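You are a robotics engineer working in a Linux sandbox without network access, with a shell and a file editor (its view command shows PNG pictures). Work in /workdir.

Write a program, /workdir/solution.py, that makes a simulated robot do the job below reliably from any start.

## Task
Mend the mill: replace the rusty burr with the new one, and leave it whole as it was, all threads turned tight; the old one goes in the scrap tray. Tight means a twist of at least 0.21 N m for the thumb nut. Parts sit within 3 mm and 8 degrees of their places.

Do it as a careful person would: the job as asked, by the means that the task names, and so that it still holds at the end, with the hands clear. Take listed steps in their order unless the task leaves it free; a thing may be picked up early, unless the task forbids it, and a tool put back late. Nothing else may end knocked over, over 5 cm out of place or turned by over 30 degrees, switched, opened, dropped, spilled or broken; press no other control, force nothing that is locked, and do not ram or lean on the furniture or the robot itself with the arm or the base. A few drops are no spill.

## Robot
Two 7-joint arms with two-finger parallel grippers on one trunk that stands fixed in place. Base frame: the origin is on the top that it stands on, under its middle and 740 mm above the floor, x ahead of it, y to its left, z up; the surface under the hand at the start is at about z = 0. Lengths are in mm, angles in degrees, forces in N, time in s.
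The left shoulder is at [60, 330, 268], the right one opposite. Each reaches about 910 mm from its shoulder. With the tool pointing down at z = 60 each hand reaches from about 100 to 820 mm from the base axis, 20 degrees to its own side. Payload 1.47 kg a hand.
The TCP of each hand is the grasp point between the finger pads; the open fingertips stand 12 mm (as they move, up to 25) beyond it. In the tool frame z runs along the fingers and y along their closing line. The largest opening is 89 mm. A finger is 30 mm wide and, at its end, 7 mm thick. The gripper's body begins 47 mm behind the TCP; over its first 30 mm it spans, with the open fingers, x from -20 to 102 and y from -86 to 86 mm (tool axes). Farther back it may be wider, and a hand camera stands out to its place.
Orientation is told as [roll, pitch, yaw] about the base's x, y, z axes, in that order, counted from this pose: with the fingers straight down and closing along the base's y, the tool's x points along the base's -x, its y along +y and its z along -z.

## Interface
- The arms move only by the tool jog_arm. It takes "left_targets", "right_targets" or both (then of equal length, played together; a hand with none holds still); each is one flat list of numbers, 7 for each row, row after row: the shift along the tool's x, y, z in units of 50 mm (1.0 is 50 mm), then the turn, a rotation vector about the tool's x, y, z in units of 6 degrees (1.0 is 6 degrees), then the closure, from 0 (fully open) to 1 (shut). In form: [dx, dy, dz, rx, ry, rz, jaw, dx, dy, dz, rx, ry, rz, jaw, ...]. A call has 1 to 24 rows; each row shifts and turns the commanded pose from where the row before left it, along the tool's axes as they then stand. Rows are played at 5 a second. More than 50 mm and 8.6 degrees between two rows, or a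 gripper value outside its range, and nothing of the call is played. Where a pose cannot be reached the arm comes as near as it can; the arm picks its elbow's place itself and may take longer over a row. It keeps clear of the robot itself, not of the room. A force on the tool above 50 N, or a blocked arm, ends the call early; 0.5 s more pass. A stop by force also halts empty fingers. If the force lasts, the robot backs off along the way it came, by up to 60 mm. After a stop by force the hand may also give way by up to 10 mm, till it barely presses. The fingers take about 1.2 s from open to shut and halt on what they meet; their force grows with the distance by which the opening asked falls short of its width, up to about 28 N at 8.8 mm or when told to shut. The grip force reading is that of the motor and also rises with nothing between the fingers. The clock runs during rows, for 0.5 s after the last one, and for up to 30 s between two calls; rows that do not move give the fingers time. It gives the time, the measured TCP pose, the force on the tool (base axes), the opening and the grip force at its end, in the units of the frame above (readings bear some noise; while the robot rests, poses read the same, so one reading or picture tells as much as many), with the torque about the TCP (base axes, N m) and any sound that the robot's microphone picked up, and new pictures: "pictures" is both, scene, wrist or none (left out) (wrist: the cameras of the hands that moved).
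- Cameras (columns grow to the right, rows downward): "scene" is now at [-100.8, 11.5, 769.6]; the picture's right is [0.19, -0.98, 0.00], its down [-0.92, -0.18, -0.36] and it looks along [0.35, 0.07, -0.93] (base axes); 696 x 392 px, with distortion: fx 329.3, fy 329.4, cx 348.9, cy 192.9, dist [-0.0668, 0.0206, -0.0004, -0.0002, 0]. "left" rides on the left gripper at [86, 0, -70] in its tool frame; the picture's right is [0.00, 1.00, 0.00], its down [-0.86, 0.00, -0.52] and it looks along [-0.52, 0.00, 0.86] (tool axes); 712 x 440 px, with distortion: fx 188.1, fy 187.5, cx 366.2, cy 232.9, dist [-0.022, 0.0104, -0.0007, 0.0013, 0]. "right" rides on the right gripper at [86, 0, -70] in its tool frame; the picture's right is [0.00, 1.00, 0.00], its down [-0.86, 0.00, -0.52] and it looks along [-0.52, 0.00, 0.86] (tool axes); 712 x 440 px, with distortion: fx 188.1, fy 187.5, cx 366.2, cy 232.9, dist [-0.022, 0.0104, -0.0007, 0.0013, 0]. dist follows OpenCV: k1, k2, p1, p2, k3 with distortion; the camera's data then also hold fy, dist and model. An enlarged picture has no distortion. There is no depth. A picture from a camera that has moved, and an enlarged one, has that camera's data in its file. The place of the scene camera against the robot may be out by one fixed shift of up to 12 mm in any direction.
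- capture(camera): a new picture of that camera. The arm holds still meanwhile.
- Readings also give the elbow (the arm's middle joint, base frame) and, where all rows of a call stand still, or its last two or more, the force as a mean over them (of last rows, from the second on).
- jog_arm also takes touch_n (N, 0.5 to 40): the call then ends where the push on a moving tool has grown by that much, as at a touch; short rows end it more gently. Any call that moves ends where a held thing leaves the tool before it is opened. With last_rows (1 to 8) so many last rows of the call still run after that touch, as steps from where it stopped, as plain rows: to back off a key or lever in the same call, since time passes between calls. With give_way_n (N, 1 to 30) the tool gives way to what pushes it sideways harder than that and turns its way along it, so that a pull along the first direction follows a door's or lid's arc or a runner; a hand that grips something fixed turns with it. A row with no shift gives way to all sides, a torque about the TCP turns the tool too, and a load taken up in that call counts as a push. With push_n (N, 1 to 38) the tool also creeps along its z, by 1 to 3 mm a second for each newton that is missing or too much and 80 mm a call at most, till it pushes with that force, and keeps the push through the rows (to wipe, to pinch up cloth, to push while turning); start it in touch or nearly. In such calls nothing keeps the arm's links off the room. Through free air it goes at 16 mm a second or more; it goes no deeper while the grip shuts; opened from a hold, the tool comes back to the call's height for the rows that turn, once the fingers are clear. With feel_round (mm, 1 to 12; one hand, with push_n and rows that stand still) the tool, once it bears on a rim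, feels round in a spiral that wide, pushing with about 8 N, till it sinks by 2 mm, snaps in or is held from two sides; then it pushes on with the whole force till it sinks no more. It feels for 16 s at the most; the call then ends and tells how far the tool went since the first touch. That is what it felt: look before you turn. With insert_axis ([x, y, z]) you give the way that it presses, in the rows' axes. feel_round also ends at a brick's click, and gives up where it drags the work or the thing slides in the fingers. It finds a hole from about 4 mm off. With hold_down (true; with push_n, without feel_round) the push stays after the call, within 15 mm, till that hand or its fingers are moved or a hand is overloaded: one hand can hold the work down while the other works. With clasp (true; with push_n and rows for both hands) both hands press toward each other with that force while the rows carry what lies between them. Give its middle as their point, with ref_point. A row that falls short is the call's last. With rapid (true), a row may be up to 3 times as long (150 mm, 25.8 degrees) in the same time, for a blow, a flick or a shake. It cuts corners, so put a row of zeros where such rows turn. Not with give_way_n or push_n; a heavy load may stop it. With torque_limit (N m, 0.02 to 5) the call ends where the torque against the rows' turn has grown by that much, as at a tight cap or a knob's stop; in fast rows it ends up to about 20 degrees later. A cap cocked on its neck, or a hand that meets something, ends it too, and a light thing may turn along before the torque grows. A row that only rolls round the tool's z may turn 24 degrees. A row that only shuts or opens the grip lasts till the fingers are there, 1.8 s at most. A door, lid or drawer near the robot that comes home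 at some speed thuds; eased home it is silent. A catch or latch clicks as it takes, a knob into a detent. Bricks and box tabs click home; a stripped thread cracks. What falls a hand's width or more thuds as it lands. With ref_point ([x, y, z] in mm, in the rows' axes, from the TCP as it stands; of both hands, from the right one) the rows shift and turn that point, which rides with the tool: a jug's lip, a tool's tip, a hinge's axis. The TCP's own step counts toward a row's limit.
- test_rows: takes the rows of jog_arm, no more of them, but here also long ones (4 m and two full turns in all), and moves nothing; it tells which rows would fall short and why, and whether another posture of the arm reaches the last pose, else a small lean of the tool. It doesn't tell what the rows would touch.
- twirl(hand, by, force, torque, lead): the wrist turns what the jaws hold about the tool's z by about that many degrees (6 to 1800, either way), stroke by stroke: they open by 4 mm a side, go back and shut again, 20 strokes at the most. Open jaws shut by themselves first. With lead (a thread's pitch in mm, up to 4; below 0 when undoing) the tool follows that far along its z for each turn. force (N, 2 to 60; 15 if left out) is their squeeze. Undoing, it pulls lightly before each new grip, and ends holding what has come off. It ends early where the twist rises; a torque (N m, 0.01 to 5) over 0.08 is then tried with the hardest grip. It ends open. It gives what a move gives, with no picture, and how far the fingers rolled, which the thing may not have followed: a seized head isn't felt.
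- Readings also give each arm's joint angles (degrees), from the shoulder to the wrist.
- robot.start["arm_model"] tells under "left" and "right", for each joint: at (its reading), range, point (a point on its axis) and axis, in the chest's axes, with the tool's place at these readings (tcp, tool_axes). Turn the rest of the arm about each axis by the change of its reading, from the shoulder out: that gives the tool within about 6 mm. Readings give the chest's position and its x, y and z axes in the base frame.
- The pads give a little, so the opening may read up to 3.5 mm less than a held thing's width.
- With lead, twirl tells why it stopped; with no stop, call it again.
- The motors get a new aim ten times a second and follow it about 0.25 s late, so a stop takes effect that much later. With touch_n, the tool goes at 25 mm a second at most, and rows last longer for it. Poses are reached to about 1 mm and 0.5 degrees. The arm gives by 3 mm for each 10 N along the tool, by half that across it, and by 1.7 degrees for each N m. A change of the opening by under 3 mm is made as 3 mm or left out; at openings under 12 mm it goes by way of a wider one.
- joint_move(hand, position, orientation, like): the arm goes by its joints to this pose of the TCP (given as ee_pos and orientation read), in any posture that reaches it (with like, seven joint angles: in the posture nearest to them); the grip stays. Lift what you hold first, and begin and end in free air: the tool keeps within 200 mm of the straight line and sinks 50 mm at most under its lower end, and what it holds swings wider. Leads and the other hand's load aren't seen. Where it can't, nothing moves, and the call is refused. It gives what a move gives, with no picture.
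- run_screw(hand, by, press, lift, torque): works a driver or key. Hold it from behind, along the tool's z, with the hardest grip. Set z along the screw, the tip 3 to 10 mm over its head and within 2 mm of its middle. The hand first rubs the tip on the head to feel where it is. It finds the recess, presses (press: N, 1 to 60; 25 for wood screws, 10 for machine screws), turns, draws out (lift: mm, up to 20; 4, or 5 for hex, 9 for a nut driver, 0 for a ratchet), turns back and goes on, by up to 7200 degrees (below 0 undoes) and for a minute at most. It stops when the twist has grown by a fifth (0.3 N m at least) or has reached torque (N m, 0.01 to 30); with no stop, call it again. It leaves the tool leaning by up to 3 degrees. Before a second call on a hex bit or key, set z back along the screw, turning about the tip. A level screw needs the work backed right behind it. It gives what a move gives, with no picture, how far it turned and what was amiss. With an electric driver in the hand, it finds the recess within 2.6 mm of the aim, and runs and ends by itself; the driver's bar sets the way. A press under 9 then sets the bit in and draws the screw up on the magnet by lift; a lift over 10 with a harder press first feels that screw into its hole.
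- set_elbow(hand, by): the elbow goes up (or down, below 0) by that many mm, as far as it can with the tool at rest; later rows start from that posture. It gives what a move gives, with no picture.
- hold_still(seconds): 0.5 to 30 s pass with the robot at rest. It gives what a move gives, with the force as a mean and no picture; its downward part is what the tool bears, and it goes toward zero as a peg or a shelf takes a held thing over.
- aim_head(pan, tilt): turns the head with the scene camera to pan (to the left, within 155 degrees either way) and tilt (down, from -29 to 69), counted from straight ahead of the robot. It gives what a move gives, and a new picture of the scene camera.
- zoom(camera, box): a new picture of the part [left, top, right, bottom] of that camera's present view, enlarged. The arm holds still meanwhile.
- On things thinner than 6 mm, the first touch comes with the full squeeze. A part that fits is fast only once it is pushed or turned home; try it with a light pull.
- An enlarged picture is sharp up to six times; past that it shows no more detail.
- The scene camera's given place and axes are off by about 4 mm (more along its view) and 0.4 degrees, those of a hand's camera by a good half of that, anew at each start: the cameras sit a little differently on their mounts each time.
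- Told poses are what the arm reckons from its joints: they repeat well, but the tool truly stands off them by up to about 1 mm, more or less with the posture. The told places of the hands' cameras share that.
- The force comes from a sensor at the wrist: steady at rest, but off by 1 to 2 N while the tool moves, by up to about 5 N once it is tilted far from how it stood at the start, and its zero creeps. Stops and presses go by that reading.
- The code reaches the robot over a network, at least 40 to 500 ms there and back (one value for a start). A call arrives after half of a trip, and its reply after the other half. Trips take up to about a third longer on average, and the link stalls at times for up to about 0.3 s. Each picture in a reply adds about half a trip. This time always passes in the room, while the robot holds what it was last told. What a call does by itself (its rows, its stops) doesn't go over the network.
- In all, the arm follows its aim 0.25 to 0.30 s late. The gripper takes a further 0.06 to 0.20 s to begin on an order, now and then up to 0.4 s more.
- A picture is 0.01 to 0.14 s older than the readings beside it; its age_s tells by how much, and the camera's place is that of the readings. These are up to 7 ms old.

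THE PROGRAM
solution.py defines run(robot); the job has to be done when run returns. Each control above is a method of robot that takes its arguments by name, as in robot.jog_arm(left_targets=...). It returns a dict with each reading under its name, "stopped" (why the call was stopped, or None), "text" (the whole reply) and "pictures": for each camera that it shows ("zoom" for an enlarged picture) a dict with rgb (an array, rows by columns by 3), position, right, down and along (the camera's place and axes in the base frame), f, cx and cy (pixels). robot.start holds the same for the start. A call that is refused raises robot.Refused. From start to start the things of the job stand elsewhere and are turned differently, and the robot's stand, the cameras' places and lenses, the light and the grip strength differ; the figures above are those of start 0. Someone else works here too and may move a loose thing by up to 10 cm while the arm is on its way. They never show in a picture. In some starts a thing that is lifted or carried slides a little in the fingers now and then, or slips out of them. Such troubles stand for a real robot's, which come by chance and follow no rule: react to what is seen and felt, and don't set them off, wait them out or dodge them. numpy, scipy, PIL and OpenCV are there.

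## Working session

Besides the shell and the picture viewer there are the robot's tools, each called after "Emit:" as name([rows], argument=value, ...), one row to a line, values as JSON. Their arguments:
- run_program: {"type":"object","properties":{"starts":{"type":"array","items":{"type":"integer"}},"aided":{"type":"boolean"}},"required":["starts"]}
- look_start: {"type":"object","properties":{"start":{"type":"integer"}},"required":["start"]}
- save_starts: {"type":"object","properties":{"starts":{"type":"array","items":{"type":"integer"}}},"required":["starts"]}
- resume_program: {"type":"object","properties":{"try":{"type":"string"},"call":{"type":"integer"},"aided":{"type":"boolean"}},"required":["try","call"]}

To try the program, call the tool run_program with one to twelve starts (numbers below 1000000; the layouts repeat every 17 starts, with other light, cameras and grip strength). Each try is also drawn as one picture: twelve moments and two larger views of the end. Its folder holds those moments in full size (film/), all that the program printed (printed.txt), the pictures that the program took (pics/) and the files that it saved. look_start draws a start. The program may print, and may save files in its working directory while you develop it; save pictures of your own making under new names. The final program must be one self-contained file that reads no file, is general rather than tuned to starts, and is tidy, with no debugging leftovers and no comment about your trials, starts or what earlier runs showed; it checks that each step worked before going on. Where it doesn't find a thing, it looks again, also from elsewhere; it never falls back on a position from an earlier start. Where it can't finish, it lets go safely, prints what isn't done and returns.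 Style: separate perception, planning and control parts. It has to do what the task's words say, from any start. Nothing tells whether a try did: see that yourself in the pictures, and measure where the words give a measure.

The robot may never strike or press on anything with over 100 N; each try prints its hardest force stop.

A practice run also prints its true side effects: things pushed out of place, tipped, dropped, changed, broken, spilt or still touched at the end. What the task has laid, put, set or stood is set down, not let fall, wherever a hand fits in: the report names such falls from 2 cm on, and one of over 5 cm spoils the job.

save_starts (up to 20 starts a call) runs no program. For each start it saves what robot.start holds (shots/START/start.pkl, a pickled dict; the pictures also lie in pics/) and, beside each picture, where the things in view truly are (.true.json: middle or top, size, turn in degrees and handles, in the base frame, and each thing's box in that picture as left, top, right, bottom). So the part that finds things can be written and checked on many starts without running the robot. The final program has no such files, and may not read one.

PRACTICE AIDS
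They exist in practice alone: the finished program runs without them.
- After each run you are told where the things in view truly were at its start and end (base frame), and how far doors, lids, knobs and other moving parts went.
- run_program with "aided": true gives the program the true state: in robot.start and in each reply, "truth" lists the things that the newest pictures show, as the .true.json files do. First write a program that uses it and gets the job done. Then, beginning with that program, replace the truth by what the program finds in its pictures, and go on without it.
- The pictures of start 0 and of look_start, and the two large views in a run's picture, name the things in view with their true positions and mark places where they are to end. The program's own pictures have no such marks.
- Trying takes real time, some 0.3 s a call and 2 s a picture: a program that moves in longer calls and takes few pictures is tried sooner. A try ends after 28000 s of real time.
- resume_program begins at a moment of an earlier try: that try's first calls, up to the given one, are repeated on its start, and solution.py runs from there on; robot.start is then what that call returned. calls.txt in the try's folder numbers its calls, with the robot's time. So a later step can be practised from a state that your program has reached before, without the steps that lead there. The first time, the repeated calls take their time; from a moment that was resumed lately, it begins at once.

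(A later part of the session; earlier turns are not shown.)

```bash
cd /workdir; cat src/d_planning.py src/e_control.py
```

```text
# ----------------------------------------------------------------------------------------------------
# Planning. A stance is a pose of a hand: x, y and z of the TCP, and yaw. The fingers point straight
# down, unless a pitch follows.
# ----------------------------------------------------------------------------------------------------

FINGER_REACH = 25       # fingertips beyond the TCP, near a grip
FINGER_PLAY = 14        # the hand opens this much wider than a part
LOOSE_HEIGHT = 55       # higher than any loose part on the table
CARRYING_HEIGHT = 32    # of a load over the open table; it clears the tray's rim
OVER_MILL = 175         # the TCP's height where the fingertips clear the whole mill
HIGH = 390
TWIST_LIMIT = 150
TILTS = (-12, 66)       # the hand's pitch as it takes a fallen part, and as it stands it up
CRANK_LEAD = 3.2        # the crank is seated this far anticlockwise, as the nut drags it back
ROBOT = [(0, 0, 50, 800), (48, 0, 28, 800), (60, 330, 60, 800), (60, -330, 60, 800)]    # trunk and arm mounts, as discs


class Reach:
    """The geometry of one arm. In polar terms a stance is azimuth, radius and the twist of the wrist."""

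    def __init__(self, model, chest):
        self.model, self.chest = model, np.asarray(chest, float)
        self.shoulder = (self.chest + model["point"][0])[:2]

    def tool_pose(self, joints):
        points = np.array([*self.model["point"], self.model["tcp"]], float)
        axes, frame = np.array(self.model["axis"], float), np.array(self.model["tool_axes"], float)
        for i, change in enumerate(np.radians(np.subtract(joints, self.model["at"]))):
            turn = Rotation.from_rotvec(axes[i] * change / np.linalg.norm(axes[i])).as_matrix().T
            points[i + 1:] = (points[i + 1:] - points[i]) @ turn + points[i]
            axes[i + 1:] = axes[i + 1:] @ turn
            frame = frame @ turn
        return self.chest + points[-1], frame.T

    def polar(self, stances):
        stances = np.asarray(stances, float)
        x, y = np.moveaxis(stances[..., :2] - self.shoulder, -1, 0)
        azimuth = np.degrees(np.arctan2(y, x))
        return np.stack([azimuth, np.hypot(x, y), wrap(stances[..., 3] - azimuth - 180)], -1)

    def stances(self, polar, z):
        azimuth, radius, twist = np.moveaxis(np.asarray(polar, float), -1, 0)
        x, y = radius * unit(azimuth)
        return np.stack([x + self.shoulder[0], y + self.shoulder[1], z + 0 * x, azimuth + 180 + twist], -1)

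    def posture(self, stance):
        """Joint angles for a stance, with the whole arm in one upright plane."""
        azimuth, _, twist = self.polar(stance)
        sense = np.sign(self.model["axis"][0][2])

        def joints(bends):
            return [sense * azimuth, bends[0], 0, bends[1], 0, bends[2], -sense * twist]

        def misses(bends):
            position, axes = self.tool_pose(joints(bends))
            return np.hstack([position - stance[:3], 100 * (axes - tool_axes(stance[3])).ravel()])

        return np.array(joints(least_squares(misses, [0, 90, 90]).x))

    def high_stance(self, place):
        """A stance above everything on the table, as near to a place as the arm gets up there."""
        azimuth, radius, _ = self.polar([*place[:2], 0, 0])
        return self.stances([azimuth, np.clip(radius, 270, 430), 0], HIGH)

    def margin(self, places, nearest=170, farthest=705):
        """How far places lie inside the ring that the hand reaches."""
        radius = np.linalg.norm(np.asarray(places)[..., :2] - self.shoulder, axis=-1)
        return np.minimum(radius - nearest, farthest - radius)


@dataclass(eq=False)
class Part:
    kind: Kind
    foot: np.ndarray
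    yaw: float
    place: str                  # "mill" (on its seat), "spindle" (short of it), "table", "tray", "hand" or "lost"
    lie: Lie = None             # how it lies, if it has fallen over; foot and yaw are then the lie's
    fell: bool = False          # it may be upside down
    askew: bool = False         # it may sit badly in the fingers, and wants a new grip
    bumps: list = field(default_factory=list)       # the hand's yaws at which it met something on its way down
    mill_turn: float = 0.0      # the grip's turn with which it came off the mill
    grip_turn: float = 0.0      # the hand's yaw counted from the part's
    grip_width: float = 0.0
    grip_offset: np.ndarray = field(default_factory=lambda: np.zeros(3))    # the foot from the TCP, tool axes

    @property
    def loose(self):
        return self.place in ("table", "tray")

    @property
    def shape(self):
        return self.lie or self.kind

    def update(self, sighting):
        self.foot, self.lie = sighting.foot, sighting.lie
        if self.shape.period:
            self.yaw += wrap(sighting.yaw - self.yaw, self.shape.period)

    def discs(self):
        return [(*(self.foot[:2] + x * unit(self.yaw)), radius, self.foot[2] + top) for x, radius, top in self.shape.discs]

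    def penalty(self, stances):
        return 60 * sum(np.abs(wrap(np.array(stances)[:, 3] - yaw)) < 45 for yaw in self.bumps)

    def hold(self, turn):
        """The stance and the width for gripping a fallen part, with the hand turned from it by a multiple of 90."""
        x, y, width = self.lie.holds[round(turn / 90) % 2]
        return np.array([*(self.foot + turned(self.yaw) @ (x, y, FINGER_REACH + 2)), self.yaw + turn]), width

    def grip_stance(self, yaw):
        return np.array([*self.foot[:2], self.foot[2] + self.kind.tips + FINGER_REACH, yaw])

    def held_stance(self, foot, yaw):
        """The stance in which the hand holds this part with its foot at a place."""
        return np.array([*(foot - tool_axes(yaw) @ self.grip_offset), yaw])


def hand_discs(width, held=None):
    """Upright discs that cover the hand and its load: x and y in the frame of its yaw, radius, bottom from the TCP."""
    half = (width + FINGER_PLAY) / 2
    discs = [(0, 0, 48, 47), (-45, 0, 36, 47), (-78, 0, 32, 47)]
    for side in (-1, 1):
        discs += [(0, side * (half + 3), 17, -FINGER_REACH), (0, side * (half + 22), 20, 0), (0, side * 54, 32, 47)]
    if held:
        bottom = -held.grip_offset[2]
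        discs += [(*(x * unit(-held.grip_turn)), radius, bottom - 0.2 * x) for x, radius, _ in held.shape.discs]
    return np.array(discs, float)


def leaning_discs(lie, side):
    """The same for a hand that leans over with a fallen part, and for the wrist behind it, which bends to one side."""
    x, y, _ = lie.holds[-1]
    return np.array([(0, 0, 45, -FINGER_REACH), (x, y, lie.radius - abs(y), -FINGER_REACH), (55, -52, 36, -10),
                     (55, 52, 36, -10), (110, 0, 50, -5), (200, 0, 50, 30), (225, 70 * side, 55, 30)])


def leaning_height(lie):
    """The TCP's height at which a leaning hand, or the fallen part in it, meets the table."""
    x, y, _ = lie.holds[0]
    corners = (np.vstack(lie.solids) - (x, y, FINGER_REACH + 4)) @ turned(0, TILTS[1] - TILTS[0]).T
    return max(FINGER_REACH, -corners[:, 2].min())


def disc_places(stances, discs):
    """The x and y of each of the hand's discs in each stance."""
    cos, sin = unit(stances[..., 3:])
    return stances[..., :1] + cos * discs[:, 0] - sin * discs[:, 1], stances[..., 1:2] + sin * discs[:, 0] + cos * discs[:, 1]


class Bench:
    """What is known of the table: the mill, the tray, the parts, and where something else stands."""

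    def __init__(self):
        self.mill = self.tray = None
        self.parts = {}
        self.avoided = []
        self.open_space = self.inland = np.zeros(TABLE.shape)

    def build_mill(self):
        for kind in (OLD_BURR, BUSH, HOPPER, COLLAR, CRANK, NUT):
            self.parts[kind] = Part(kind, at_height(self.mill.foot, kind.seat), self.mill.yaw, "mill")

    def held(self):
        return next((part for part in self.parts.values() if part.place == "hand"), None)

    def seat_yaw(self, kind):
        return self.mill.yaw + CRANK_LEAD * (kind is CRANK)

    def in_tray(self, places, margin=0.0):
        local = (np.asarray(places)[..., :2] - self.tray.foot[:2]) @ turned(self.tray.yaw)[:2, :2]
        return np.all(np.abs(local) < np.divide(TRAY_SIZE, 2) + margin, axis=-1)

    def has_room_at(self, place, part):
        """Tells whether a part can lie at a place, or something else is known to be there."""
        x, y, radius, _ = np.transpose([*ROBOT, *self.obstacles(apart_from=part)])
        return TABLE.lookup(self.open_space, place) > -20 and np.all(np.hypot(x - place[0], y - place[1]) > 0.8 * radius)

    def obstacles(self, apart_from=None):
        """Upright discs that cover all known things: x, y, radius and top."""
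        discs = [(*self.mill.foot[:2], MILL_RADIUS, 50), (*self.mill.foot[:2], 8, STUD_TOP)]
        discs += [(x, y, 7, TRAY_HEIGHT) for x, y, _ in self.tray.place(TRAY_RIM)[0][::4]]
        for part in self.parts.values():
            if part is not apart_from and part.place not in ("hand", "lost"):
                discs += part.discs()
        return np.array([*discs, *self.avoided])

    def chart(self, views):
        """Takes all that is neither bare table nor a known thing as tall, and notes each cell's distance from it."""
        cells = TABLE.points(0)[..., :2]
        bare = np.any([bare_table(view) for view in views], axis=0) | self.in_tray(cells)
        for x, y, radius, _ in self.obstacles():
            bare |= np.linalg.norm(cells - (x, y), axis=-1) < radius + 22
        self.open_space = signed_distance(~ndimage.binary_opening(~bare, np.ones((7, 7))))
        self.inland = inland(views)

    def clearance(self, stances, discs, apart_from=None):
        """The least gap between the hand's discs and anything that stands up to them, for each stance."""
        x, y = disc_places(stances, discs)
        gaps = TABLE.lookup(self.open_space, np.stack([x, y], -1)) - discs[:, 2]
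        for ox, oy, radius, top in (*ROBOT, *self.obstacles(apart_from)):
            gap = np.hypot(x - ox, y - oy) - radius - discs[:, 2]
            gaps = np.where(stances[..., 2:3] + discs[:, 3] < top + 6, np.minimum(gaps, gap), gaps)
        return gaps.min(-1)

    def lowest(self, stances, discs):
        """The least height of the TCP at which the hand's discs pass over the known things near them, for each stance."""
        x, y = disc_places(stances, discs)
        floors = np.full(x.shape, float(CARRYING_HEIGHT))
        for ox, oy, radius, top in self.obstacles():
            floors = np.where(np.hypot(x - ox, y - oy) < radius + discs[:, 2] + 14, np.maximum(floors, top + 10), floors)
        return (floors - discs[:, 3]).max(-1)

    def safe_height(self):
        """The TCP's height at which the fingertips pass over all known things."""
        return self.obstacles()[:, 3].max() + 12 + FINGER_REACH


def ease(bench, reach, stances, discs, apart_from=None):
    """Rates stances by the room round the hand and the twist of the wrist."""
    twist = np.abs(reach.polar(stances)[..., 2])
    room = np.minimum(bench.clearance(stances, discs, apart_from), 45)
    return np.where(twist < TWIST_LIMIT, room - 0.04 * twist - 0.5 * np.maximum(twist - 120, 0), -np.inf)


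def best_first(stances, scores, count=12):
    return [stances[i] for i in np.argsort(-scores)[:count] if np.isfinite(scores[i])]


def perch(bench, reach, place):
    """A high stance as near to a place as the hand gets without jutting over the table's edge, where a wall may stand."""
    wanted = reach.high_stance(place)
    azimuth, radius, _ = reach.polar(wanted)
    stances = reach.stances([(azimuth + turn, r, 0) for turn in range(-90, 91, 10) for r in (radius, 270)], HIGH)
    jut = np.maximum(60 - TABLE.lookup(bench.inland, stances[:, :2] - 90 * unit(stances[:, 3]).T), 0)
    return stances[np.argmin(np.linalg.norm(stances[:, :2] - wanted[:2], axis=1) + 20 * jut)]


def viewing_stances(bench, reach, place, twist, aside):
    """Ways to hold the hand over a place, so far aside that the camera is nearer to it, best first.

    They have room, lie within reach, and come near to a wanted twist.
    """
    twists = np.arange(-135, 136, 15)
    yaws = reach.polar([*place[:2], 0, 0])[0] + 180 + twists
    polar = reach.polar([(*(place[:2] + aside * unit(yaw)), 0, yaw) for yaw in yaws])
    polar[:, 1] = np.clip(polar[:, 1], 150, 665)
    stances = reach.stances(polar, bench.safe_height())
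    return best_first(stances, ease(bench, reach, stances, hand_discs(NUT.width)) - 0.1 * np.abs(twists - twist), len(twists))


def grip_stances(bench, reach, part):
    """Ways to take a part, best first. The way in which it came off the mill is sure to put it back."""
    turns = np.arange(0, 360, 180 if part.kind.period >= 180 else 30)
    stances = np.array([part.grip_stance(part.yaw + part.mill_turn + turn) for turn in turns])
    if part.loose:
        scores = ease(bench, reach, stances, hand_discs(part.kind.width), part)
        scores[0] += 25 * (part.kind is not NEW_BURR)
    else:
        scores = ease(bench, reach, stances + (0, 0, LOOSE_HEIGHT, 0), hand_discs(part.kind.width), part)
    return best_first(stances, scores - part.penalty(stances))


def holding_stances(bench, reach, part):
    """Ways to take a fallen part as it lies, best first. Only with the hand not turned from it can it be stood up."""
    stances, widths = zip(*(part.hold(turn) for turn in range(0, 360, 180 // len(part.lie.holds))))
    scores = np.array([ease(bench, reach, stance, hand_discs(width), part) for stance, width in zip(stances, widths)])
    scores[0] += 50 * (scores[0] > 0)
    return best_first(stances, scores - part.penalty(stances))


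def seating_stances(bench, reach, part):
    """Ways to hold a part on its seat in the mill, best first: as it came off, else turned so that it looks the same."""
    turns = part.grip_turn + np.arange(0, 360, part.kind.period or 30)
    seat = at_height(bench.mill.foot, part.kind.seat)
    stances = np.array([part.held_stance(seat, bench.seat_yaw(part.kind) + turn) for turn in turns])
    scores = ease(bench, reach, stances + (0, 0, 2 * LOOSE_HEIGHT, 0), hand_discs(part.kind.width))
    return best_first(stances, scores + 60 * (np.abs(wrap(turns - part.mill_turn)) < 15) * (part.kind is not NEW_BURR))


def free_spots(bench, reaches, twists):
    """Places on the table that are in easy reach of these arms, each with the yaws of these twists of the first arm."""
    spots = Grid((120, -600), (600, 600), 20).points(0).reshape(-1, 3)
    spots = spots[np.all([reach.margin(spots, 220, 620) > 0 for reach in reaches], axis=0) & ~bench.in_tray(spots)]
    azimuths = reaches[0].polar(np.hstack([spots, spots[:, :1]]))[:, 0]
    return [(spot, azimuth + 180 + twist) for spot, azimuth in zip(spots, azimuths) for twist in twists]


def parking_stances(bench, reach, part, start, taker):
    """Free spots on the table for a held part, best first. They lie near the mill, off the edge, and suit the next grip."""
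    stances = np.array([part.held_stance(*spot) for spot in free_spots(bench, (reach, taker), np.arange(-120, 121, 30))])
    discs = hand_discs(part.kind.width, part)
    next_grips = stances + (0, 0, 0, (0 if part.lie else part.mill_turn) - part.grip_turn)
    fit = (bench.clearance(stances, discs) > 12) & (ease(bench, taker, next_grips, hand_discs(part.kind.width)) > 5)
    twisting = np.abs(reach.polar(stances)[:, 2] - reach.polar(start)[2])
    way = np.linalg.norm(stances[:, :2] - bench.mill.foot[:2], axis=1) + 0.7 * twisting
    brink = np.maximum(160 - TABLE.lookup(bench.inland, stances), 0)
    return best_first(stances, np.where(fit, ease(bench, reach, stances, discs) - 0.08 * way - 0.3 * brink, -np.inf), 30)[::3]


def leaning_stances(bench, reach, part, start):
    """Places to stand a fallen part up, best first. The hand leans over sideways, which keeps the wrist off the table."""
    spots = free_spots(bench, (reach,), (-135, -115, -95, -75, 75, 95, 115, 135))
    stances = np.array([(*spot[:2], FINGER_REACH, yaw) for spot, yaw in spots])
    twists = reach.polar(stances)[:, 2]
    room = np.where(twists < 0, *(bench.clearance(stances, leaning_discs(part.lie, side)) for side in (1, -1)))
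    room = np.minimum(room, bench.clearance(stances, hand_discs(part.grip_width) - (20, 0, 0, 0)) + 10)
    room = np.minimum(room, reach.margin(stances[:, :2] + 225 * unit(stances[:, 3]).T, 240, 640))
    way = np.linalg.norm(stances[:, :2] - start[:2], axis=1) + np.abs(twists - reach.polar(start)[2])
    brink = np.maximum(160 - TABLE.lookup(bench.inland, stances), 0)
    return best_first(stances, np.where(room > -12, np.minimum(room, 40) - 0.02 * way - 0.1 * brink, -np.inf), 30)[::2]


def tray_stances(bench, reach, part):
    """Ways to stand a held part in the tray, best first."""
    axes = turned(bench.tray.yaw)
    spots = np.array([bench.tray.foot + axes @ (x, y, TRAY_FLOOR) for x in (-22, 0, 22) for y in (-8, 0, 8)])
    stances = np.array([part.held_stance(spot, yaw) for spot in spots for yaw in range(0, 360, 30)])
    scores = ease(bench, reach, stances, hand_discs(part.kind.width)) + np.minimum(reach.margin(stances), 30)
    return best_first(stances, scores - 0.3 * np.linalg.norm(stances[:, :2] - bench.tray.foot[:2], axis=1))


def detours(reach, start, goal):
    """Paths round the shoulder in polar terms: the direct one, and others that bulge away from it."""
    first, last = reach.polar(start), reach.polar(goal)
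    share = np.linspace(0, 1, 21)[:, None]
    bulges = np.array([(azimuth, radius, twist) for azimuth in (0, -8, 8) for radius in (0, -50, 50, -110, 110, -180)
                       for twist in (0, -45, 45, -90, 90)])
    low = np.minimum([-np.inf, 200, -TWIST_LIMIT], np.minimum(first, last))
    high = np.maximum([np.inf, 630, TWIST_LIMIT], np.maximum(first, last))
    return np.clip(first + share * (last - first) + np.sin(np.pi * share) * bulges[:, None], low, high)


def cheapest(bench, paths, discs, tolls=0.0):
    """The two paths that are shortest, where tight places and tolls make a stretch count for more, in few stances."""
    steps = np.linalg.norm(np.diff(paths, axis=1) * (1, 1, 1, 3.5), axis=2)
    rates = 1 + tolls + 0.04 * np.maximum(20 - bench.clearance(paths, discs), 0) ** 2
    for index in np.argsort(np.sum(steps * (rates[:, 1:] + rates[:, :-1]), axis=1))[:2]:
        path, level = paths[index], np.abs(np.diff(paths[index, :, 2])) < 1
        stride = int(np.clip(28 / np.max(steps[index, level], initial=1), 1, 20))
        kept = np.arange(len(path))[::-1] % stride == 0
        kept[:-1] |= ~level
        kept[1:] |= ~level
        yield path[kept]


def free_routes(bench, reach, start, goal, discs):
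    """Paths for an empty hand to a stance over a goal. They keep the start's height where the arm can."""
    polar, height = detours(reach, start, goal), bench.safe_height()
    paths = reach.stances(polar, np.interp(polar[..., 1], (450, 620), (max(start[2], height), height)))
    return [[*path, np.array([*goal[:2], height, goal[3]])] for path in cheapest(bench, paths, discs)]


def carrying_routes(bench, reach, start, goal, discs):
    """Paths for a loaded hand to a stance over a goal. They keep the load low, and rise only where they must."""
    paths = reach.stances(detours(reach, start, goal), 0.0)
    heights = paths[..., 2] = ndimage.maximum_filter1d(bench.lowest(paths, discs), 3, axis=1)
    tolls = (heights - heights.min()) / 30
    return [[np.array([*start[:2], path[0, 2], start[3]]), *path] for path in cheapest(bench, paths, discs, tolls)]


def fitness(bench, reach, other):
    """Rates an arm as the worker: it has to reach the mill, clear of the other's shoulder, and should reach the rest."""
    at_mill = min(reach.margin(bench.mill.foot, 150, 665), distance(bench.mill.foot, other.shoulder) - 190)
    loose = [reach.margin(bench.parts[NEW_BURR].foot), reach.margin(bench.tray.foot) + 15]
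    return 4 * min(at_mill, 0) + 0.2 * min(at_mill, 150) + np.clip(loose, -15, 30).sum()


# ----------------------------------------------------------------------------------------------------
# Control
# ----------------------------------------------------------------------------------------------------

FULL_OPENING = 88.8
ROWS_PER_CALL = 24
UPRIGHT = (-10, 0, 20, 0, 10, 0)    # joints 2 to 7


class Arm:
    """One arm with its gripper and camera. It keeps track of the commanded pose, to which the rows add."""

    def __init__(self, robot, side):
        self.robot, self.side = robot, side
        self.reach = Reach(robot.start["arm_model"][side], robot.start["chest position"])
        self.read(robot.start)
        self.aim, self.aim_axes = self.position, self.axes
        self.jaw = float(np.clip(1 - self.opening / FULL_OPENING, 0, 1))
        self.lens = Camera(robot.start["pictures"][side])
        self.lens_offset, self.lens_turn = (self.lens.eye - self.position) @ self.axes, self.lens.axes @ self.axes
        self.upright = False

    def read(self, reply):
        self.position = np.array(reply[f"{self.side}_ee_pos"], float)
        self.axes = turned(*reply[f"{self.side}_orientation"][::-1]) @ FINGERS_DOWN
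        self.force = np.array(reply[f"{self.side}_force"], float)
        self.opening = reply[f"{self.side}_gripper_width"]
        self.joints = np.array(reply[f"{self.side}_joint angles"], float)

    @property
    def yaw(self):
        return wrap(bearing(self.aim_axes[:, 1]) - 90)

    @property
    def stance(self):
        return np.array([*self.aim, self.yaw])

    def rows(self, stances, step, turn):
        """Rows that lead from the commanded pose through these stances."""
        rows, position, axes = [], self.aim, self.aim_axes
        for stance in stances if np.ndim(stances[0]) else [stances]:
            goal, goal_axes = np.array(stance[:3]), tool_axes(*stance[3:])
            shift, spin = goal - position, Rotation.from_matrix(axes.T @ goal_axes).as_rotvec()
            count = int(np.ceil(max(np.linalg.norm(shift) / step, np.degrees(np.linalg.norm(spin)) / turn, 0.5)))
            for k in range(count):
                local = (axes @ Rotation.from_rotvec(spin * k / count).as_matrix()).T @ shift
                rows.append([*(local / count / 50), *(np.degrees(spin) / count / 6), self.jaw])
            position, axes = goal, goal_axes
        return rows

    def targets(self, rows):
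        return {f"{self.side}_targets": [float(value) for row in rows for value in row]}

    def play(self, rows, **guards):
        """Plays rows, and tells whether one of the guards ended them."""
        guards = {name: limit for name, limit in guards.items() if limit}
        for first in range(0, len(rows), ROWS_PER_CALL):
            batch, before = rows[first:first + ROWS_PER_CALL], self.aim
            reply = self.robot.jog_arm(**self.targets(batch), **guards)
            self.read(reply)
            for row in batch:
                self.aim = self.aim + self.aim_axes @ row[:3] * 50
                self.aim_axes = self.aim_axes @ Rotation.from_rotvec(np.radians(row[3:6]) * 6).as_matrix()
            short = "out of reach" in reply["text"]
            if reply["stopped"] or short or "push_n" in guards:
                self.aim, self.aim_axes = self.position, self.axes
            elif np.linalg.norm(self.aim - before) > 15:
                self.aim = (self.aim + self.position) / 2
            if short:
                raise Setback(f"the {self.side} arm fell short of its aim")
            if reply["stopped"]:
                if "asked" in reply["stopped"] or ("feel_round" in guards and "left the tool" not in reply["stopped"]):
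                    return True
                raise Setback(reply["stopped"])
        return False

    def move(self, stances, step=40, turn=8, **guards):
        return self.play(self.rows(stances, step, turn), **guards)

    def can_move(self, stances):
        rows = self.rows(stances, np.inf, 170)
        return "fall short" not in self.robot.test_rows(**self.targets(rows))["text"]

    def to_height(self, z, step=30, **guards):
        return self.move([*self.aim[:2], z, self.yaw], step, **guards)

    def roll(self, angle, sink=0.0, turn=24, **guards):
        """Turns clockwise, as seen from above, about the fingers' axis."""
        count = int(np.ceil(abs(angle) / turn))
        return self.play([[0, 0, sink / count / 50, 0, 0, angle / count / 6, self.jaw]] * count, **guards) if count else False

    def set_opening(self, width):
        jaw = float(np.clip(1 - width / FULL_OPENING, 0, 1))
        if jaw != self.jaw:
            self.jaw = jaw
            self.play([[0, 0, 0, 0, 0, 0, jaw]] * 2)

    def rest(self, seconds=1.0):
        self.read(self.robot.hold_still(seconds=seconds))
        self.aim, self.aim_axes = self.position, self.axes

    def feel_in(self, force):
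        """Feels round on a rim till what the hand holds sinks in, and pushes that home."""
        self.play([[0, 0, 0, 0, 0, 0, self.jaw]] * 12, push_n=force, feel_round=3)

    def look(self, point=None, radius=None):
        """The whole picture of the hand's camera, or an enlarged one of a ball round a point.

        The camera's place is reckoned from the tool's, so that what it sees is true to the fingers.
        """
        self.read(self.robot.hold_still(seconds=0.5))
        lens = self.lens
        lens.eye, lens.axes = self.position + self.axes @ self.lens_offset, self.lens_turn @ self.axes.T
        if point is None:
            view = View(self.robot.capture(camera=self.side)["pictures"][self.side])
        else:
            view = View(self.robot.zoom(camera=self.side, box=lens.box_round(point, radius))["pictures"]["zoom"])
        view.eye, view.axes = lens.eye, lens.axes
        return view

    def swing(self, joints, splits=3):
        """Goes by the joints to a posture; where the way is refused, in two halves."""
        position, axes = self.reach.tool_pose(joints)
        orientation = Rotation.from_matrix(axes @ FINGERS_DOWN).as_euler("xyz", degrees=True)
        try:
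            reply = self.robot.joint_move(hand=self.side, position=position.tolist(), orientation=orientation.tolist(),
                                          like=joints.tolist())
        except self.robot.Refused as refusal:
            if not splits:
                raise Setback(str(refusal))
            self.swing((self.joints + joints) / 2, splits - 1)
            return self.swing(joints, splits - 1)
        self.read(reply)
        self.aim, self.aim_axes = self.position, self.axes
        if reply["stopped"]:
            raise Setback(reply["stopped"])

    def rise(self):
        if self.aim[2] < OVER_MILL:
            self.to_height(OVER_MILL)

    def withdraw(self):
        """Up and away from everything on the table."""
        if not self.upright:
            self.rise()
            high = self.reach.high_stance(self.aim)
            high[2:] = max(high[2], self.aim[2]), self.yaw
            if self.can_move([high]):
                self.move(high)

    def stand_upright(self, facing=None):
        """Out of the way of the head camera and the other arm. The shoulder leaves most room where it faces."""
        if self.upright and (facing is None or distance(facing, self.reach.shoulder) > 330):
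            return
        self.withdraw()
        joints = np.array([self.reach.posture(self.reach.high_stance(self.aim if facing is None else facing))[0], *UPRIGHT])
        if np.abs(joints - self.joints).max() > 12:
            self.swing(joints)
        self.upright = True

    def raise_elbow(self):
        """Undoes the sideways drift of the elbow, which brings joints near their ends."""
        if abs(self.joints[2]) > 45:
            self.read(self.robot.set_elbow(hand=self.side, by=300))
            self.aim, self.aim_axes = self.position, self.axes

    def go_high(self, stance):
        """From anywhere to a high stance, with the arm in its natural posture."""
        self.withdraw()
        self.swing(self.reach.posture(stance))
        self.upright = False
```

```bash
cd /workdir; sed -n 1,330p src/f_job.py
```

```text
# ----------------------------------------------------------------------------------------------------
# The job
# ----------------------------------------------------------------------------------------------------

ATTEMPTS = 8
TILES = [(x, y, 20) for x in (270, 480) for y in (230, -230)] + [(270, 0, 20), (250, 480, 20), (250, -480, 20)]
NUT_FREE = NUT.seat + THREAD_TURNS * THREAD_PITCH      # height of the nut's foot where its thread takes
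NUT_OPENING = 38
TIGHT = 0.3             # well over the twist that is asked for
HARDEST_TWIST = 0.5


class Repair:
    def __init__(self, robot):
        self.robot = robot
        self.arms = [Arm(robot, side) for side in HANDS]
        self.arm = self.worker = self.arms[0]       # the arm in use, and the one that works on the mill
        self.balks = Counter()                      # how often an arm has found no way to a thing
        self.bench = Bench()
        self.views = [View(picture) for picture in robot.start["pictures"].values()]    # of the whole table
        self.stroke = None                          # the yaws between which the worker can turn over the nut
        self.steps = [("find the mill, the tray and the new burr", self.survey), ("measure the mill", self.measure_mill)]
        for kind in (NUT, CRANK, COLLAR, HOPPER, BUSH):
            self.steps.append((f"take off the {kind.name}", partial(self.bring, kind, "table")))
        self.steps.append(("put the rusty burr in the tray", partial(self.bring, OLD_BURR, "tray")))
        for kind in (NEW_BURR, BUSH, HOPPER, COLLAR, CRANK):
            self.steps.append((f"put on the {kind.name}", partial(self.bring, kind, "mill")))
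        self.steps += [("screw the thumb nut tight", self.fasten), ("check the tray", self.check_tray)]

    # Looking --------------------------------------------------------------------------------------

    def overviews(self):
        """Ever more enlarged pictures of the table: from the head, then from each hand at several places."""
        for arm in self.arms:
            arm.stand_upright()
        whole = View(self.robot.aim_head(pan=0, tilt=69)["pictures"]["scene"])
        yield whole
        for tile in TILES:
            yield View(self.robot.zoom(camera="scene", box=whole.box_round(tile, 185))["pictures"]["zoom"])
        self.bench.inland = inland(self.views)
        for arm in self.arms:
            for tile in TILES:
                if TABLE.lookup(self.bench.inland, tile) > 0 and distance(perch(self.bench, arm.reach, tile), tile) < 130:
                    self.go_high(arm, tile)
                    yield arm.look(tile, 185)

    def survey(self):
        """Finds the mill, the tray and the new burr, and charts the table."""
        bench, burr = self.bench, None
        bench.mill = bench.tray = None
        for count, view in enumerate(self.overviews(), 1):
            self.views.append(view)
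            if view.dist is None:
                bench.mill = better(bench.mill, find_mill(view, *view.extent()))
                bench.tray = better(bench.tray, find_tray(view, *view.extent()))
                burr = better(burr, find_part(view, NEW_BURR, *view.extent()))
            if count >= 3 and bench.mill and bench.tray and burr:
                note("survey", count, bench.mill.foot, bench.tray.foot, burr.foot)
                bench.parts[NEW_BURR] = Part(NEW_BURR, burr.foot, 0.0, "table")
                bench.avoided = [(*bench.mill.foot[:2], 105, 142)]
                return bench.chart(self.views)
        raise Setback("not all things are to be seen")

    def measure_mill(self):
        """Chooses the worker, and measures the spindle's place, the crank's heading and the camera's place on the hand."""
        bench = self.bench
        arm = self.worker = max(self.arms, key=lambda arm: fitness(bench, arm.reach, self.other(arm).reach)
                                - 300 * self.balks[arm.side, NUT])
        self.go_high(arm, bench.mill.foot)
        self.views.append(arm.look())
        bench.chart(self.views)
        self.go_over_mill()
        mill = find_mill(arm.look(at_height(bench.mill.foot, 100), 120), bench.mill.foot, 50)
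        if not mill:
            self.survey()
            raise Setback("the mill is not where it was seen")
        bench.mill = mill
        self.go_over_mill()
        self.stroke = self.free_stroke()
        views = self.sight_spindle(100, 0, lambda view: find_mill(view, mill.foot, 12))
        heading = crank_heading(views, mill.foot)
        if heading is None:
            raise Setback("the crank is not to be seen")
        mill.yaw, bench.avoided = heading, []
        bench.build_mill()
        bench.chart(self.views)
        self.reach_for(arm, bench.parts[NUT])
        self.sight_spindle(45, NUT.seat, lambda view: find_part(view, NUT, at_height(mill.foot, NUT.seat), 6))
        bench.build_mill()

    def sight_spindle(self, radius, height, find):
        """Looks from all over the stroke at a thing on the spindle, and corrects the spindle's and the camera's place."""
        arm, mill, looks = self.worker, self.bench.mill, []
        for yaw in np.linspace(*self.stroke, 5):
            self.turn_to(yaw)
            view = arm.look(at_height(mill.foot, 112), radius)
            found = find(view)
            if found:
                looks.append((view, found.foot - (0, 0, height), arm.axes))
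        if len(looks) < 3:
            raise Setback("the mill is not seen from enough sides")
        views, places, frames = zip(*looks)
        axis, shift, miss = calibrate(places, frames)
        note("mill", arm.side, axis, shift, miss, len(looks), self.stroke)
        if miss > 0.8:
            raise Setback("the looks at the mill do not agree")
        mill.foot, arm.lens_offset = axis, arm.lens_offset + shift
        for view, axes in zip(views, frames):
            view.eye = view.eye + axes @ shift
        return views

    def spot(self, view, part, centre, span, fallen=False):
        """Looks for a loose part in a picture, on the table or on the tray's floor, and notes its place.

        It has to stand upright, unless it may have fallen.
        """
        bench = self.bench
        found = find_part(view, part.kind, at_height(centre, 0), span)
        if found and bench.in_tray(found.foot):
            found = find_part(view, part.kind, at_height(found.foot, TRAY_FLOOR), 12) or found
        if found and distance(found.foot, bench.mill.foot) < 45:
            found = None
        if fallen and not found:
            found = better(*(sighting for sighting in find_fallen(view, part.kind, at_height(centre, 0), span)
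                             if bench.has_room_at(sighting.foot, part)))
        note("spot", part.kind.name, found and (found.foot, found.foot - part.foot, found.yaw, found.support, found.lie and LIES[part.kind].index(found.lie)))
        if found:
            part.update(found)
            part.place = "tray" if bench.in_tray(found.foot) else "table"
        return bool(found)

    def spot_on_spindle(self, part):
        kind, axis = part.kind, self.bench.mill.foot
        view = self.arm.look(at_height(axis, (kind.seat + STUD_TOP) / 2), 90 if kind in (HOPPER, CRANK) else 55)
        found = find_on_spindle(view, kind, axis, part.yaw, np.arange(kind.seat, STUD_TOP, 3))
        note("on spindle", kind.name, found)
        if found:
            part.update(found)
            part.place = "spindle"
        return bool(found)

    def search(self, part):
        """Looks for a part that is not where it was: round that place from several sides, then all over the table."""
        arm, bench, kind = self.arm, self.bench, part.kind
        over_mill = distance(part.foot, bench.mill.foot) < 45
        for twist in (0, 90, -90):
            self.go_over(arm, bench.mill.foot if over_mill else part.foot, kind, twist, aside=0 if over_mill else 45)
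            if over_mill and self.spot_on_spindle(part):
                return
            if self.spot(arm.look(at_height(part.foot, 20), 150), part, part.foot, 140, fallen=True):
                return
        for view in self.overviews():
            if view.dist is None and self.spot(view, part, *view.extent(), fallen=True):
                return
        raise Setback(f"the {kind.name} is nowhere to be seen")

    def look_between_fingers(self, part):
        kind = part.kind
        view = self.arm.look(part.foot + (0, 0, kind.top / 2), 75 if kind in (HOPPER, CRANK) else 40)
        found = find_part(view, kind, part.foot, 6, part.yaw)
        note("between", kind.name, found and (self.arm.axes.T @ (found.foot - part.foot), found.yaw - part.yaw, found.support))
        if found:
            if part.fell and kind in (COLLAR, BUSH) and shows_mouth(view, kind, found):
                found.lie = OVERTURNED[kind]
            part.update(found)
        return bool(found)

    def look_at_tray(self):
        """Finds the tray anew, if need be from higher up, and tells whether it is still where it was."""
        arm, bench = self.arm, self.bench
        before = bench.tray.foot
        for _ in range(2):
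            tray = find_tray(arm.look(before, 170), before, 130)
            note("tray", tray and (tray.foot, tray.support))
            if tray:
                bench.tray = tray
                return distance(tray.foot, before) < 5
            arm.to_height(min(arm.aim[2] + 70, 240))
        raise Setback("the tray is not to be seen")

    # Moving about ---------------------------------------------------------------------------------

    def other(self, arm):
        return self.arms[1 - self.arms.index(arm)]

    def use(self, arm, place):
        self.other(arm).stand_upright(facing=place)
        self.arm = arm

    def arm_for(self, place, kind):
        """The worker, unless the other arm gets to a place better."""
        return max(self.arms, key=lambda arm: min(arm.reach.margin(place), 0) + 5 * (arm is self.worker)
                   - 50 * self.balks[arm.side, kind])

    def go_high(self, arm, place):
        self.use(arm, place)
        arm.go_high(perch(self.bench, arm.reach, place))

    def get_ready(self, arm, place, kind):
        """Takes an empty hand up into free air, and opens it for a part."""
        if arm.upright:
            self.go_high(arm, place)
        if arm.aim[2] < self.bench.safe_height() - 3:
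            arm.to_height(self.bench.safe_height())
        arm.set_opening(kind.width + FINGER_PLAY)

    def travel(self, arm, goals, kind):
        """Takes the hand over the first of these stances that it can reach, and returns that."""
        held = self.bench.held()
        routes = carrying_routes if held else free_routes
        for goal in goals:
            self.use(arm, goal)
            if not held:
                self.get_ready(arm, goal, kind)
            for path in routes(self.bench, arm.reach, arm.stance, goal, hand_discs(kind.width, held)):
                if arm.can_move([*path, goal]):
                    if held:
                        self.draw_off(held)
                        note("carry", kind.name, arm.joints.round(), np.array(path)[:, 2].round() - held.grip_offset[2].round())
                    arm.move(path, step=28 if held else 40)
                    return goal
        self.balks[arm.side, kind] += 1
        raise Setback(f"the {arm.side} hand finds no way to its place for the {kind.name}")

    def go_over(self, arm, place, kind, twist=0, aside=45):
        self.travel(arm, viewing_stances(self.bench, arm.reach, place, twist, aside), kind)

    def go_over_mill(self):
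        self.go_over(self.worker, self.bench.mill.foot, NUT, aside=0)

    def turn_to(self, yaw):
        """Rolls the working hand to a yaw within its stroke."""
        middle = np.mean(self.stroke)
        self.worker.roll(wrap(self.worker.yaw - middle) - wrap(yaw - middle))

    def free_stroke(self):
        """The least and greatest yaw to which the hand can roll from here, both at this height and down at the nut."""
        arm = self.worker
        twist, ends = arm.reach.polar(arm.stance)[2], []
        for sense in (-1, 1):
            for turn in np.arange(125 - sense * twist, -1, -20):
                sweep = np.array([arm.stance + (0, 0, 0, sense * t) for t in np.linspace(0, turn, 9)])
                low = sweep[::-1] + (0, 0, NUT.seat + NUT.tips + FINGER_REACH - arm.aim[2], 0)
                if self.bench.clearance(sweep, hand_discs(NUT.width)[:3]).min() > -10 and arm.can_move([*sweep, *low]):
                    break
            ends.append(arm.yaw + sense * max(turn, 0))
        if ends[1] - ends[0] < 60:
            self.balks[arm.side, NUT] += 1
            raise Setback(f"the {arm.side} hand has no room to turn over the mill")
        return ends[0], ends[0] + (ends[1] - ends[0]) // 30 * 30

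    # Handling -------------------------------------------------------------------------------------

    def bring(self, kind, place):
        """Takes a part from wherever it is to the table, the tray or its seat in the mill."""
        part = self.bench.parts[kind]
        for _ in range(20):
            if part.place == "lost":
                self.search(part)
            elif part.lie:
                self.stand_up(part)
            elif part.place == place:
                return
            elif part.place == "mill" and kind is NUT:
                self.unscrew(part)
            elif part.place != "hand":
                self.pick_up(part)
            elif place == "mill" and self.arm is self.worker and not part.askew:
                self.seat(part)
            elif place == "tray" and self.arm is self.arm_for(self.bench.tray.foot, kind):
                self.scrap(part)
            else:
                self.park(part, self.arm_for(self.bench.tray.foot, kind) if place == "tray" else self.worker)
        raise Setback(f"the {kind.name} does not get to its place")

    def grip(self, part, width=None):
        part.grip_width = width or part.kind.width
        self.arm.set_opening(0)
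        if abs(self.arm.opening - part.grip_width) > 2 + bool(part.lie):
            if part.place == "spindle":
                part.place = "lost"
            raise Setback(f"the fingers did not meet the {part.kind.name}")

    def reach_for(self, arm, part):
        """Brings the open fingers round a part. A loose one is looked for again from above."""
        kind, bench = part.kind, self.bench
        stance = self.travel(arm, grip_stances(bench, arm.reach, part), kind)
        for _ in range(3 * part.loose):
            expected = part.foot
            if not self.spot(arm.look(part.foot + (0, 0, 20), 140), part, part.foot, 125):
                part.place = "lost"
                raise Setback(f"the {kind.name} is not where it was")
            stance = self.travel(arm, grip_stances(bench, arm.reach, part), kind)
            if distance(expected, part.foot) < 30:
                break
        clear = max(LOOSE_HEIGHT + FINGER_REACH, stance[2] + 20) if part.loose else STUD_TOP + 8 + FINGER_REACH
        if arm.move([*stance[:2], clear, stance[3]], touch_n=12 * part.loose) or arm.move(stance, step=5, touch_n=4):
            part.bumps.append(stance[3])
            raise Setback(f"the fingers touched something over the {kind.name}")

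    def pick_up(self, part):
        kind, bench = part.kind, self.bench
        arm = self.worker
        if part.loose:
            to_tray = kind is OLD_BURR and self.arm_for(bench.tray.foot, kind).reach.margin(part.foot) > 0
            arm = self.arm_for(bench.tray.foot if to_tray else part.foot, kind)
        self.reach_for(arm, part)
        if part.loose and not (self.look_between_fingers(part) and distance(part.foot, arm.position) < 4):
            raise Setback(f"the {kind.name} is not between the fingers")
        if part.lie:
            return self.take_fallen(part)
        self.grip(part)
        if part.loose:
            part.fell = False
            self.look_between_fingers(part)
        self.take(part)

    def take(self, part):
        """Notes how a gripped part sits in the hand."""
        arm = self.arm
        part.grip_offset = arm.axes.T @ (part.foot - arm.position)
        part.grip_turn = wrap(arm.yaw - part.yaw)
        if part.place == "mill":
            part.mill_turn = part.grip_turn
        part.place, part.askew, part.bumps = "hand", part.place == "spindle", []
        note("lift", part.kind.name, part.grip_offset, part.grip_turn)

    def held_foot(self, part):
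        return self.arm.position + self.arm.axes @ part.grip_offset
```

```bash
cd /workdir; sed -n 331,610p src/f_job.py
```

```text
    def has_slipped(self, part):
        return self.arm.opening < part.grip_width - 3.5

    def draw_off(self, part):
        """Lifts a held part clear of the spindle. Where it sticks, it is wriggled; failing that, left for a new grip."""
        foot = self.held_foot(part)
        if distance(foot, self.bench.mill.foot) > 15 or foot[2] > STUD_TOP + 3:
            return
        arm = self.arm
        for turn in (4, -8, 4, 0):
            if not arm.to_height(STUD_TOP + 4 + part.grip_offset[2], step=5, touch_n=10):
                return
            note("sticks", arm.position, arm.force)
            arm.to_height(arm.aim[2] - 3)
            arm.roll(turn, turn=2)
        arm.to_height(part.kind.seat + part.grip_offset[2] - 2, step=4, touch_n=6)
        self.release(part, "spindle", self.held_foot(part)[2])
        raise Setback(f"the {part.kind.name} sticks on the spindle")

    def release(self, part, place, z):
        arm = self.arm
        part.foot = at_height(self.bench.mill.foot if place in ("mill", "spindle") else self.held_foot(part), z)
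        part.yaw, part.place = arm.yaw - part.grip_turn, place
        arm.set_opening(part.grip_width + FINGER_PLAY)

    def set_down(self, part, stance, place):
        """Lowers a held part till it stands, and lets go."""
        arm, level = self.arm, TRAY_FLOOR * (place == "tray")
        force = 8 if part.kind is CRANK else 3
        touched = (arm.move(stance + (0, 0, 6, 0), step=5, touch_n=force + 1)
                   or arm.move(stance - (0, 0, 6, 0), step=2, touch_n=force))
        note("set down", part.kind.name, stance, touched, arm.position[2] - stance[2])
        if self.has_slipped(part):
            raise Setback(f"the {part.kind.name} has slipped")
        if not touched or arm.position[2] > stance[2] + 10:
            self.bench.avoided.append((*stance[:2], 40, LOOSE_HEIGHT))
            raise Setback(f"the {part.kind.name} did not come to stand")
        self.release(part, place, level)

    def park(self, part, taker):
        arm = self.arm
        spots = parking_stances(self.bench, arm.reach, part, arm.stance, taker.reach)
        self.set_down(part, self.travel(arm, spots, part.kind), "table")

    def scrap(self, part):
        arm, bench = self.arm, self.bench
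        for _ in range(4):
            stance = self.travel(arm, tray_stances(bench, arm.reach, part), part.kind)
            if self.look_at_tray():
                return self.set_down(part, stance, "tray")
        raise Setback("the tray is seen at ever other places")

    def seat(self, part):
        """Puts a held part over the spindle and down on its seat; the nut, on the start of its thread."""
        arm, bench, kind = self.arm, self.bench, part.kind
        rest = NUT_FREE if kind is NUT else kind.seat
        part.askew = True       # so that a second try begins with a new grip
        stance = self.travel(arm, seating_stances(bench, arm.reach, part), kind) + (0, 0, rest - kind.seat, 0)
        arm.move(stance + (0, 0, STUD_TOP + 3 - rest, 0), step=3)
        note("over", kind.name, (arm.position - stance[:3])[:2])
        touched = arm.move(stance + (0, 0, 7, 0), step=4, touch_n=8) or arm.move(stance - (0, 0, 4, 0), step=2, touch_n=6)
        note("seat", kind.name, touched, arm.position - stance[:3], arm.force)
        for _ in range(2):
            if touched and arm.position[2] > stance[2] + 1.5 and not self.has_slipped(part):
                arm.feel_in(force=8)
                note("felt", arm.position - stance[:3], arm.force)
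        if not touched or arm.position[2] > stance[2] + 2 or self.has_slipped(part):
            raise Setback(f"the {kind.name} did not go down on its seat")
        self.release(part, "mill", rest)
        if kind in (HOPPER, COLLAR):
            self.align(part)

    def align(self, part):
        """Checks which way a part on its seat is turned, and turns it right if need be."""
        arm, kind = self.arm, part.kind
        for _ in range(3):
            view = arm.look(part.foot + (0, 0, kind.top), 75 if kind is HOPPER else 40)
            heading = seated_heading(view, kind, part.foot, part.yaw)
            error = 0 if heading is None else wrap(heading - self.bench.mill.yaw, kind.period)
            note("align", kind.name, heading, error)
            if abs(error) < 3:
                return
            self.grip(part)
            arm.roll(error, turn=3)
            arm.set_opening(kind.width + FINGER_PLAY)

    def check_tray(self):
        """Makes sure that the rusty burr is still in the tray."""
        part = self.bench.parts[OLD_BURR]
        if part.place == "tray":
            arm = self.arm_for(part.foot, OLD_BURR)
            self.go_over(arm, part.foot, OLD_BURR)
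            self.look_at_tray()
            if not self.spot(arm.look(part.foot + (0, 0, 20), 140), part, part.foot, 125):
                part.place = "lost"
        self.bring(OLD_BURR, "tray")

    # Fallen parts ---------------------------------------------------------------------------------

    def stand_up(self, part):
        """Does the next step in righting a fallen part. One that cannot be gripped for that is first laid elsewhere."""
        if part.place != "hand":
            arm = self.arm_for(part.foot, part.kind)
            self.go_over(arm, part.foot, part.kind)
            if not self.spot(arm.look(at_height(part.foot, 15), 110), part, part.foot, 60, fallen=True):
                part.place = "lost"
            elif part.lie:
                self.take_fallen(part)
        elif part.lie.tipped and abs(part.grip_turn) < 45:
            self.tip(part)
        else:
            self.park(part, self.arm)

    def take_fallen(self, part):
        """Grips a part as it lies. The fingers may stop a little high, on what it lies against."""
        arm, bench = self.arm, self.bench
        if not part.lie.period:
            part.yaw = grip_stances(bench, arm.reach, part)[0][3]
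        x, y, z, yaw = self.travel(arm, holding_stances(bench, arm.reach, part), part.kind)
        turn = wrap(yaw - part.yaw)
        pitch, width = TILTS[0] * (part.lie.tipped and abs(turn) < 45), part.hold(turn)[1]
        z += 0.15 * abs(pitch)
        arm.set_opening(width + FINGER_PLAY)
        if (arm.move([x, y, LOOSE_HEIGHT + FINGER_REACH, yaw, pitch], touch_n=12)
                or arm.move([x, y, z, yaw, pitch], step=5, touch_n=4)):
            if arm.position[2] > z + 10:
                part.bumps.append(yaw)
                raise Setback(f"the fingers touched something over the {part.kind.name}")
            arm.move([x, y, arm.position[2] + 2, yaw, pitch])
        self.grip(part, width)
        self.take(part)
        arm.move([x, y, z + 20, yaw, pitch], step=10)

    def tip(self, part):
        """Leans the hand over, which turns its part a quarter turn towards upright, and lets that settle on the table."""
        arm, bench = self.arm, self.bench
        x, y, _, yaw = self.travel(arm, leaning_stances(bench, arm.reach, part, arm.stance), part.kind)
        z = leaning_height(part.lie)
        high, low, down = ([x, y, z + height, yaw, TILTS[1]] for height in (100, 45, -8))
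        if arm.can_move([low, down]):
            arm.to_height(max(low[2], arm.aim[2]))
            if not arm.move(low, turn=4, touch_n=12):
                arm.move(down, step=3, touch_n=4)
            note("tipped", arm.joints, arm.position, z, arm.force)
        if arm.position[2] > z + 20 or arm.aim_axes[2, 2] < -0.5:
            bench.avoided.append((*((x, y) + 110 * unit(yaw)), 10, LOOSE_HEIGHT))
            raise Setback(f"the {arm.side} hand cannot lean over here")
        self.release(part, "lost", 0)
        arm.move(high, step=15)
        arm.to_height(high[2])
        self.go_high(arm, part.foot)

    # The nut --------------------------------------------------------------------------------------

    def twist_nut(self, start, angle, press=0.0, **how):
        """Grips the nut at a yaw and turns it clockwise, following its thread. Tells whether it came up tight."""
        arm, nut = self.worker, self.bench.parts[NUT]
        arm.set_opening(NUT_OPENING)
        self.turn_to(start)
        arm.move(nut.grip_stance(arm.yaw))
        self.grip(nut)
        sink = np.clip(angle / 360 * THREAD_PITCH, nut.foot[2] - NUT_FREE - 0.5, nut.foot[2] - NUT.seat)
        tight = arm.roll(angle, sink=sink + press, **how)
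        done = wrap(start - arm.yaw - angle / 2) + angle / 2
        nut.foot[2] = np.clip(nut.foot[2] - done / 360 * THREAD_PITCH, NUT.seat, NUT_FREE)
        note("twist", done, tight, (nut.foot[2] - NUT.seat) * 360, arm.opening, arm.force)
        return tight

    def unscrew(self, nut):
        arm, (low, high) = self.worker, self.stroke
        self.reach_for(arm, nut)
        for _ in range(int(360 * (THREAD_TURNS + 4) / (high - low))):
            free = nut.foot[2] + (high - low - 60) / 360 * THREAD_PITCH >= NUT_FREE
            self.twist_nut(low, low - high)
            before = arm.position
            if free and not arm.to_height(arm.aim[2] + 4, step=1, touch_n=5):
                nut.foot += arm.position - before
                return self.take(nut)
        raise Setback("the thumb nut does not come off")

    def screw_down(self, nut):
        """Runs the nut down till the twist rises, then turns it as hard as the fingers hold."""
        low, high = self.stroke
        for _ in range(int(360 * (THREAD_TURNS + 3) / (high - low))):
            left = (nut.foot[2] - NUT.seat) / THREAD_PITCH * 360
            if self.twist_nut(high, high - low, press=0.5 * (nut.foot[2] == NUT_FREE),
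                              turn=6 if left < high - low + 120 else 24, torque_limit=TIGHT):
                break
        else:
            raise Setback("the thumb nut does not come up tight")
        for _ in range(2):
            self.twist_nut((low + high) / 2 + 30, 60, turn=3, torque_limit=HARDEST_TWIST)
        self.worker.set_opening(NUT.width + FINGER_PLAY)

    def turn_crank(self):
        """Shuts the fingers on the crank's arm where that ought to lie."""
        arm, mill = self.worker, self.bench.mill
        heading = self.bench.seat_yaw(CRANK)
        stances = np.array([[*(mill.foot[:2] + 50 * unit(heading)), CRANK.seat - 3 + FINGER_REACH, heading + turn]
                            for turn in (0, 180)])
        stance = self.travel(arm, sorted(stances, key=lambda stance: abs(arm.reach.polar(stance)[2])), NUT)
        if arm.move(stance, step=5, touch_n=4):
            raise Setback("the fingers touched something over the crank")
        arm.set_opening(0)
        arm.set_opening(NUT.width + FINGER_PLAY)

    def fasten(self):
        """Screws the nut on, and checks that it is down and that the crank points as it did."""
        arm, mill, nut = self.worker, self.bench.mill, self.bench.parts[NUT]
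        if nut.place == "mill":
            self.reach_for(arm, nut)
        self.bring(NUT, "mill")
        self.screw_down(nut)
        self.go_over_mill()
        views = []
        for yaw in np.linspace(*self.stroke, 3):
            self.turn_to(yaw)
            views.append(arm.look(at_height(mill.foot, 108), 100))
        found = [find_on_spindle(view, NUT, mill.foot, 0, np.arange(NUT.seat, NUT_FREE + 1, 2)) for view in views]
        heading = crank_heading(views, mill.foot, mill.yaw)
        note("fastened", [f and (f.foot[2], f.support) for f in found], heading and heading - mill.yaw)
        if not any(found) or heading is None:
            raise Setback("the thumb nut and the crank are not to be seen")
        nut.foot[2] = max(np.median([sighting.foot[2] for sighting in found if sighting]), NUT.seat)
        if nut.foot[2] > NUT.seat + 1.2:
            self.bring(NUT, "table")
            raise Setback("the thumb nut came up tight before it was down")
        if abs(heading - mill.yaw) > 2.5:
            nut.foot[2] = NUT.seat
            self.reach_for(arm, nut)
            self.twist_nut(self.stroke[0], -min(np.ptp(self.stroke), 150), turn=6)
            arm.set_opening(NUT.width + FINGER_PLAY)
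            self.turn_crank()
            raise Setback("the crank had turned")

    # The whole ------------------------------------------------------------------------------------

    def recover(self):
        """After a setback: finds out whether the hand still holds its part, and takes the hand up into free air."""
        arm, part = self.arm, self.bench.held()
        arm.rest()
        if part and self.has_slipped(part):
            part.foot, part.place, part.fell = self.held_foot(part), "lost", True
            note("lost", part.kind.name, part.foot)
        if not self.bench.held():
            if arm.jaw == 1:
                arm.set_opening(arm.opening + FINGER_PLAY)
            arm.rise()
        arm.raise_elbow()

    def persist(self, step):
        """Does a step, trying again after each setback, and tells whether it was done."""
        for attempt in range(ATTEMPTS):
            try:
                if attempt:
                    self.recover()
                step()
                return True
            except Setback as setback:
                print("Setback:", setback)
        return False

    def clear_away(self):
        if self.bench.held():
            self.park(self.bench.held(), self.arm)
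        self.arm.withdraw()

    def do(self):
        while self.steps and self.persist(self.steps[0][1]):
            self.steps.pop(0)
            checkpoint(self)
        self.persist(self.clear_away)
        print("Not done: " + "; ".join(name for name, _ in self.steps) if self.steps else "The mill is mended.")


def run(robot):
    Repair(robot).do()
```

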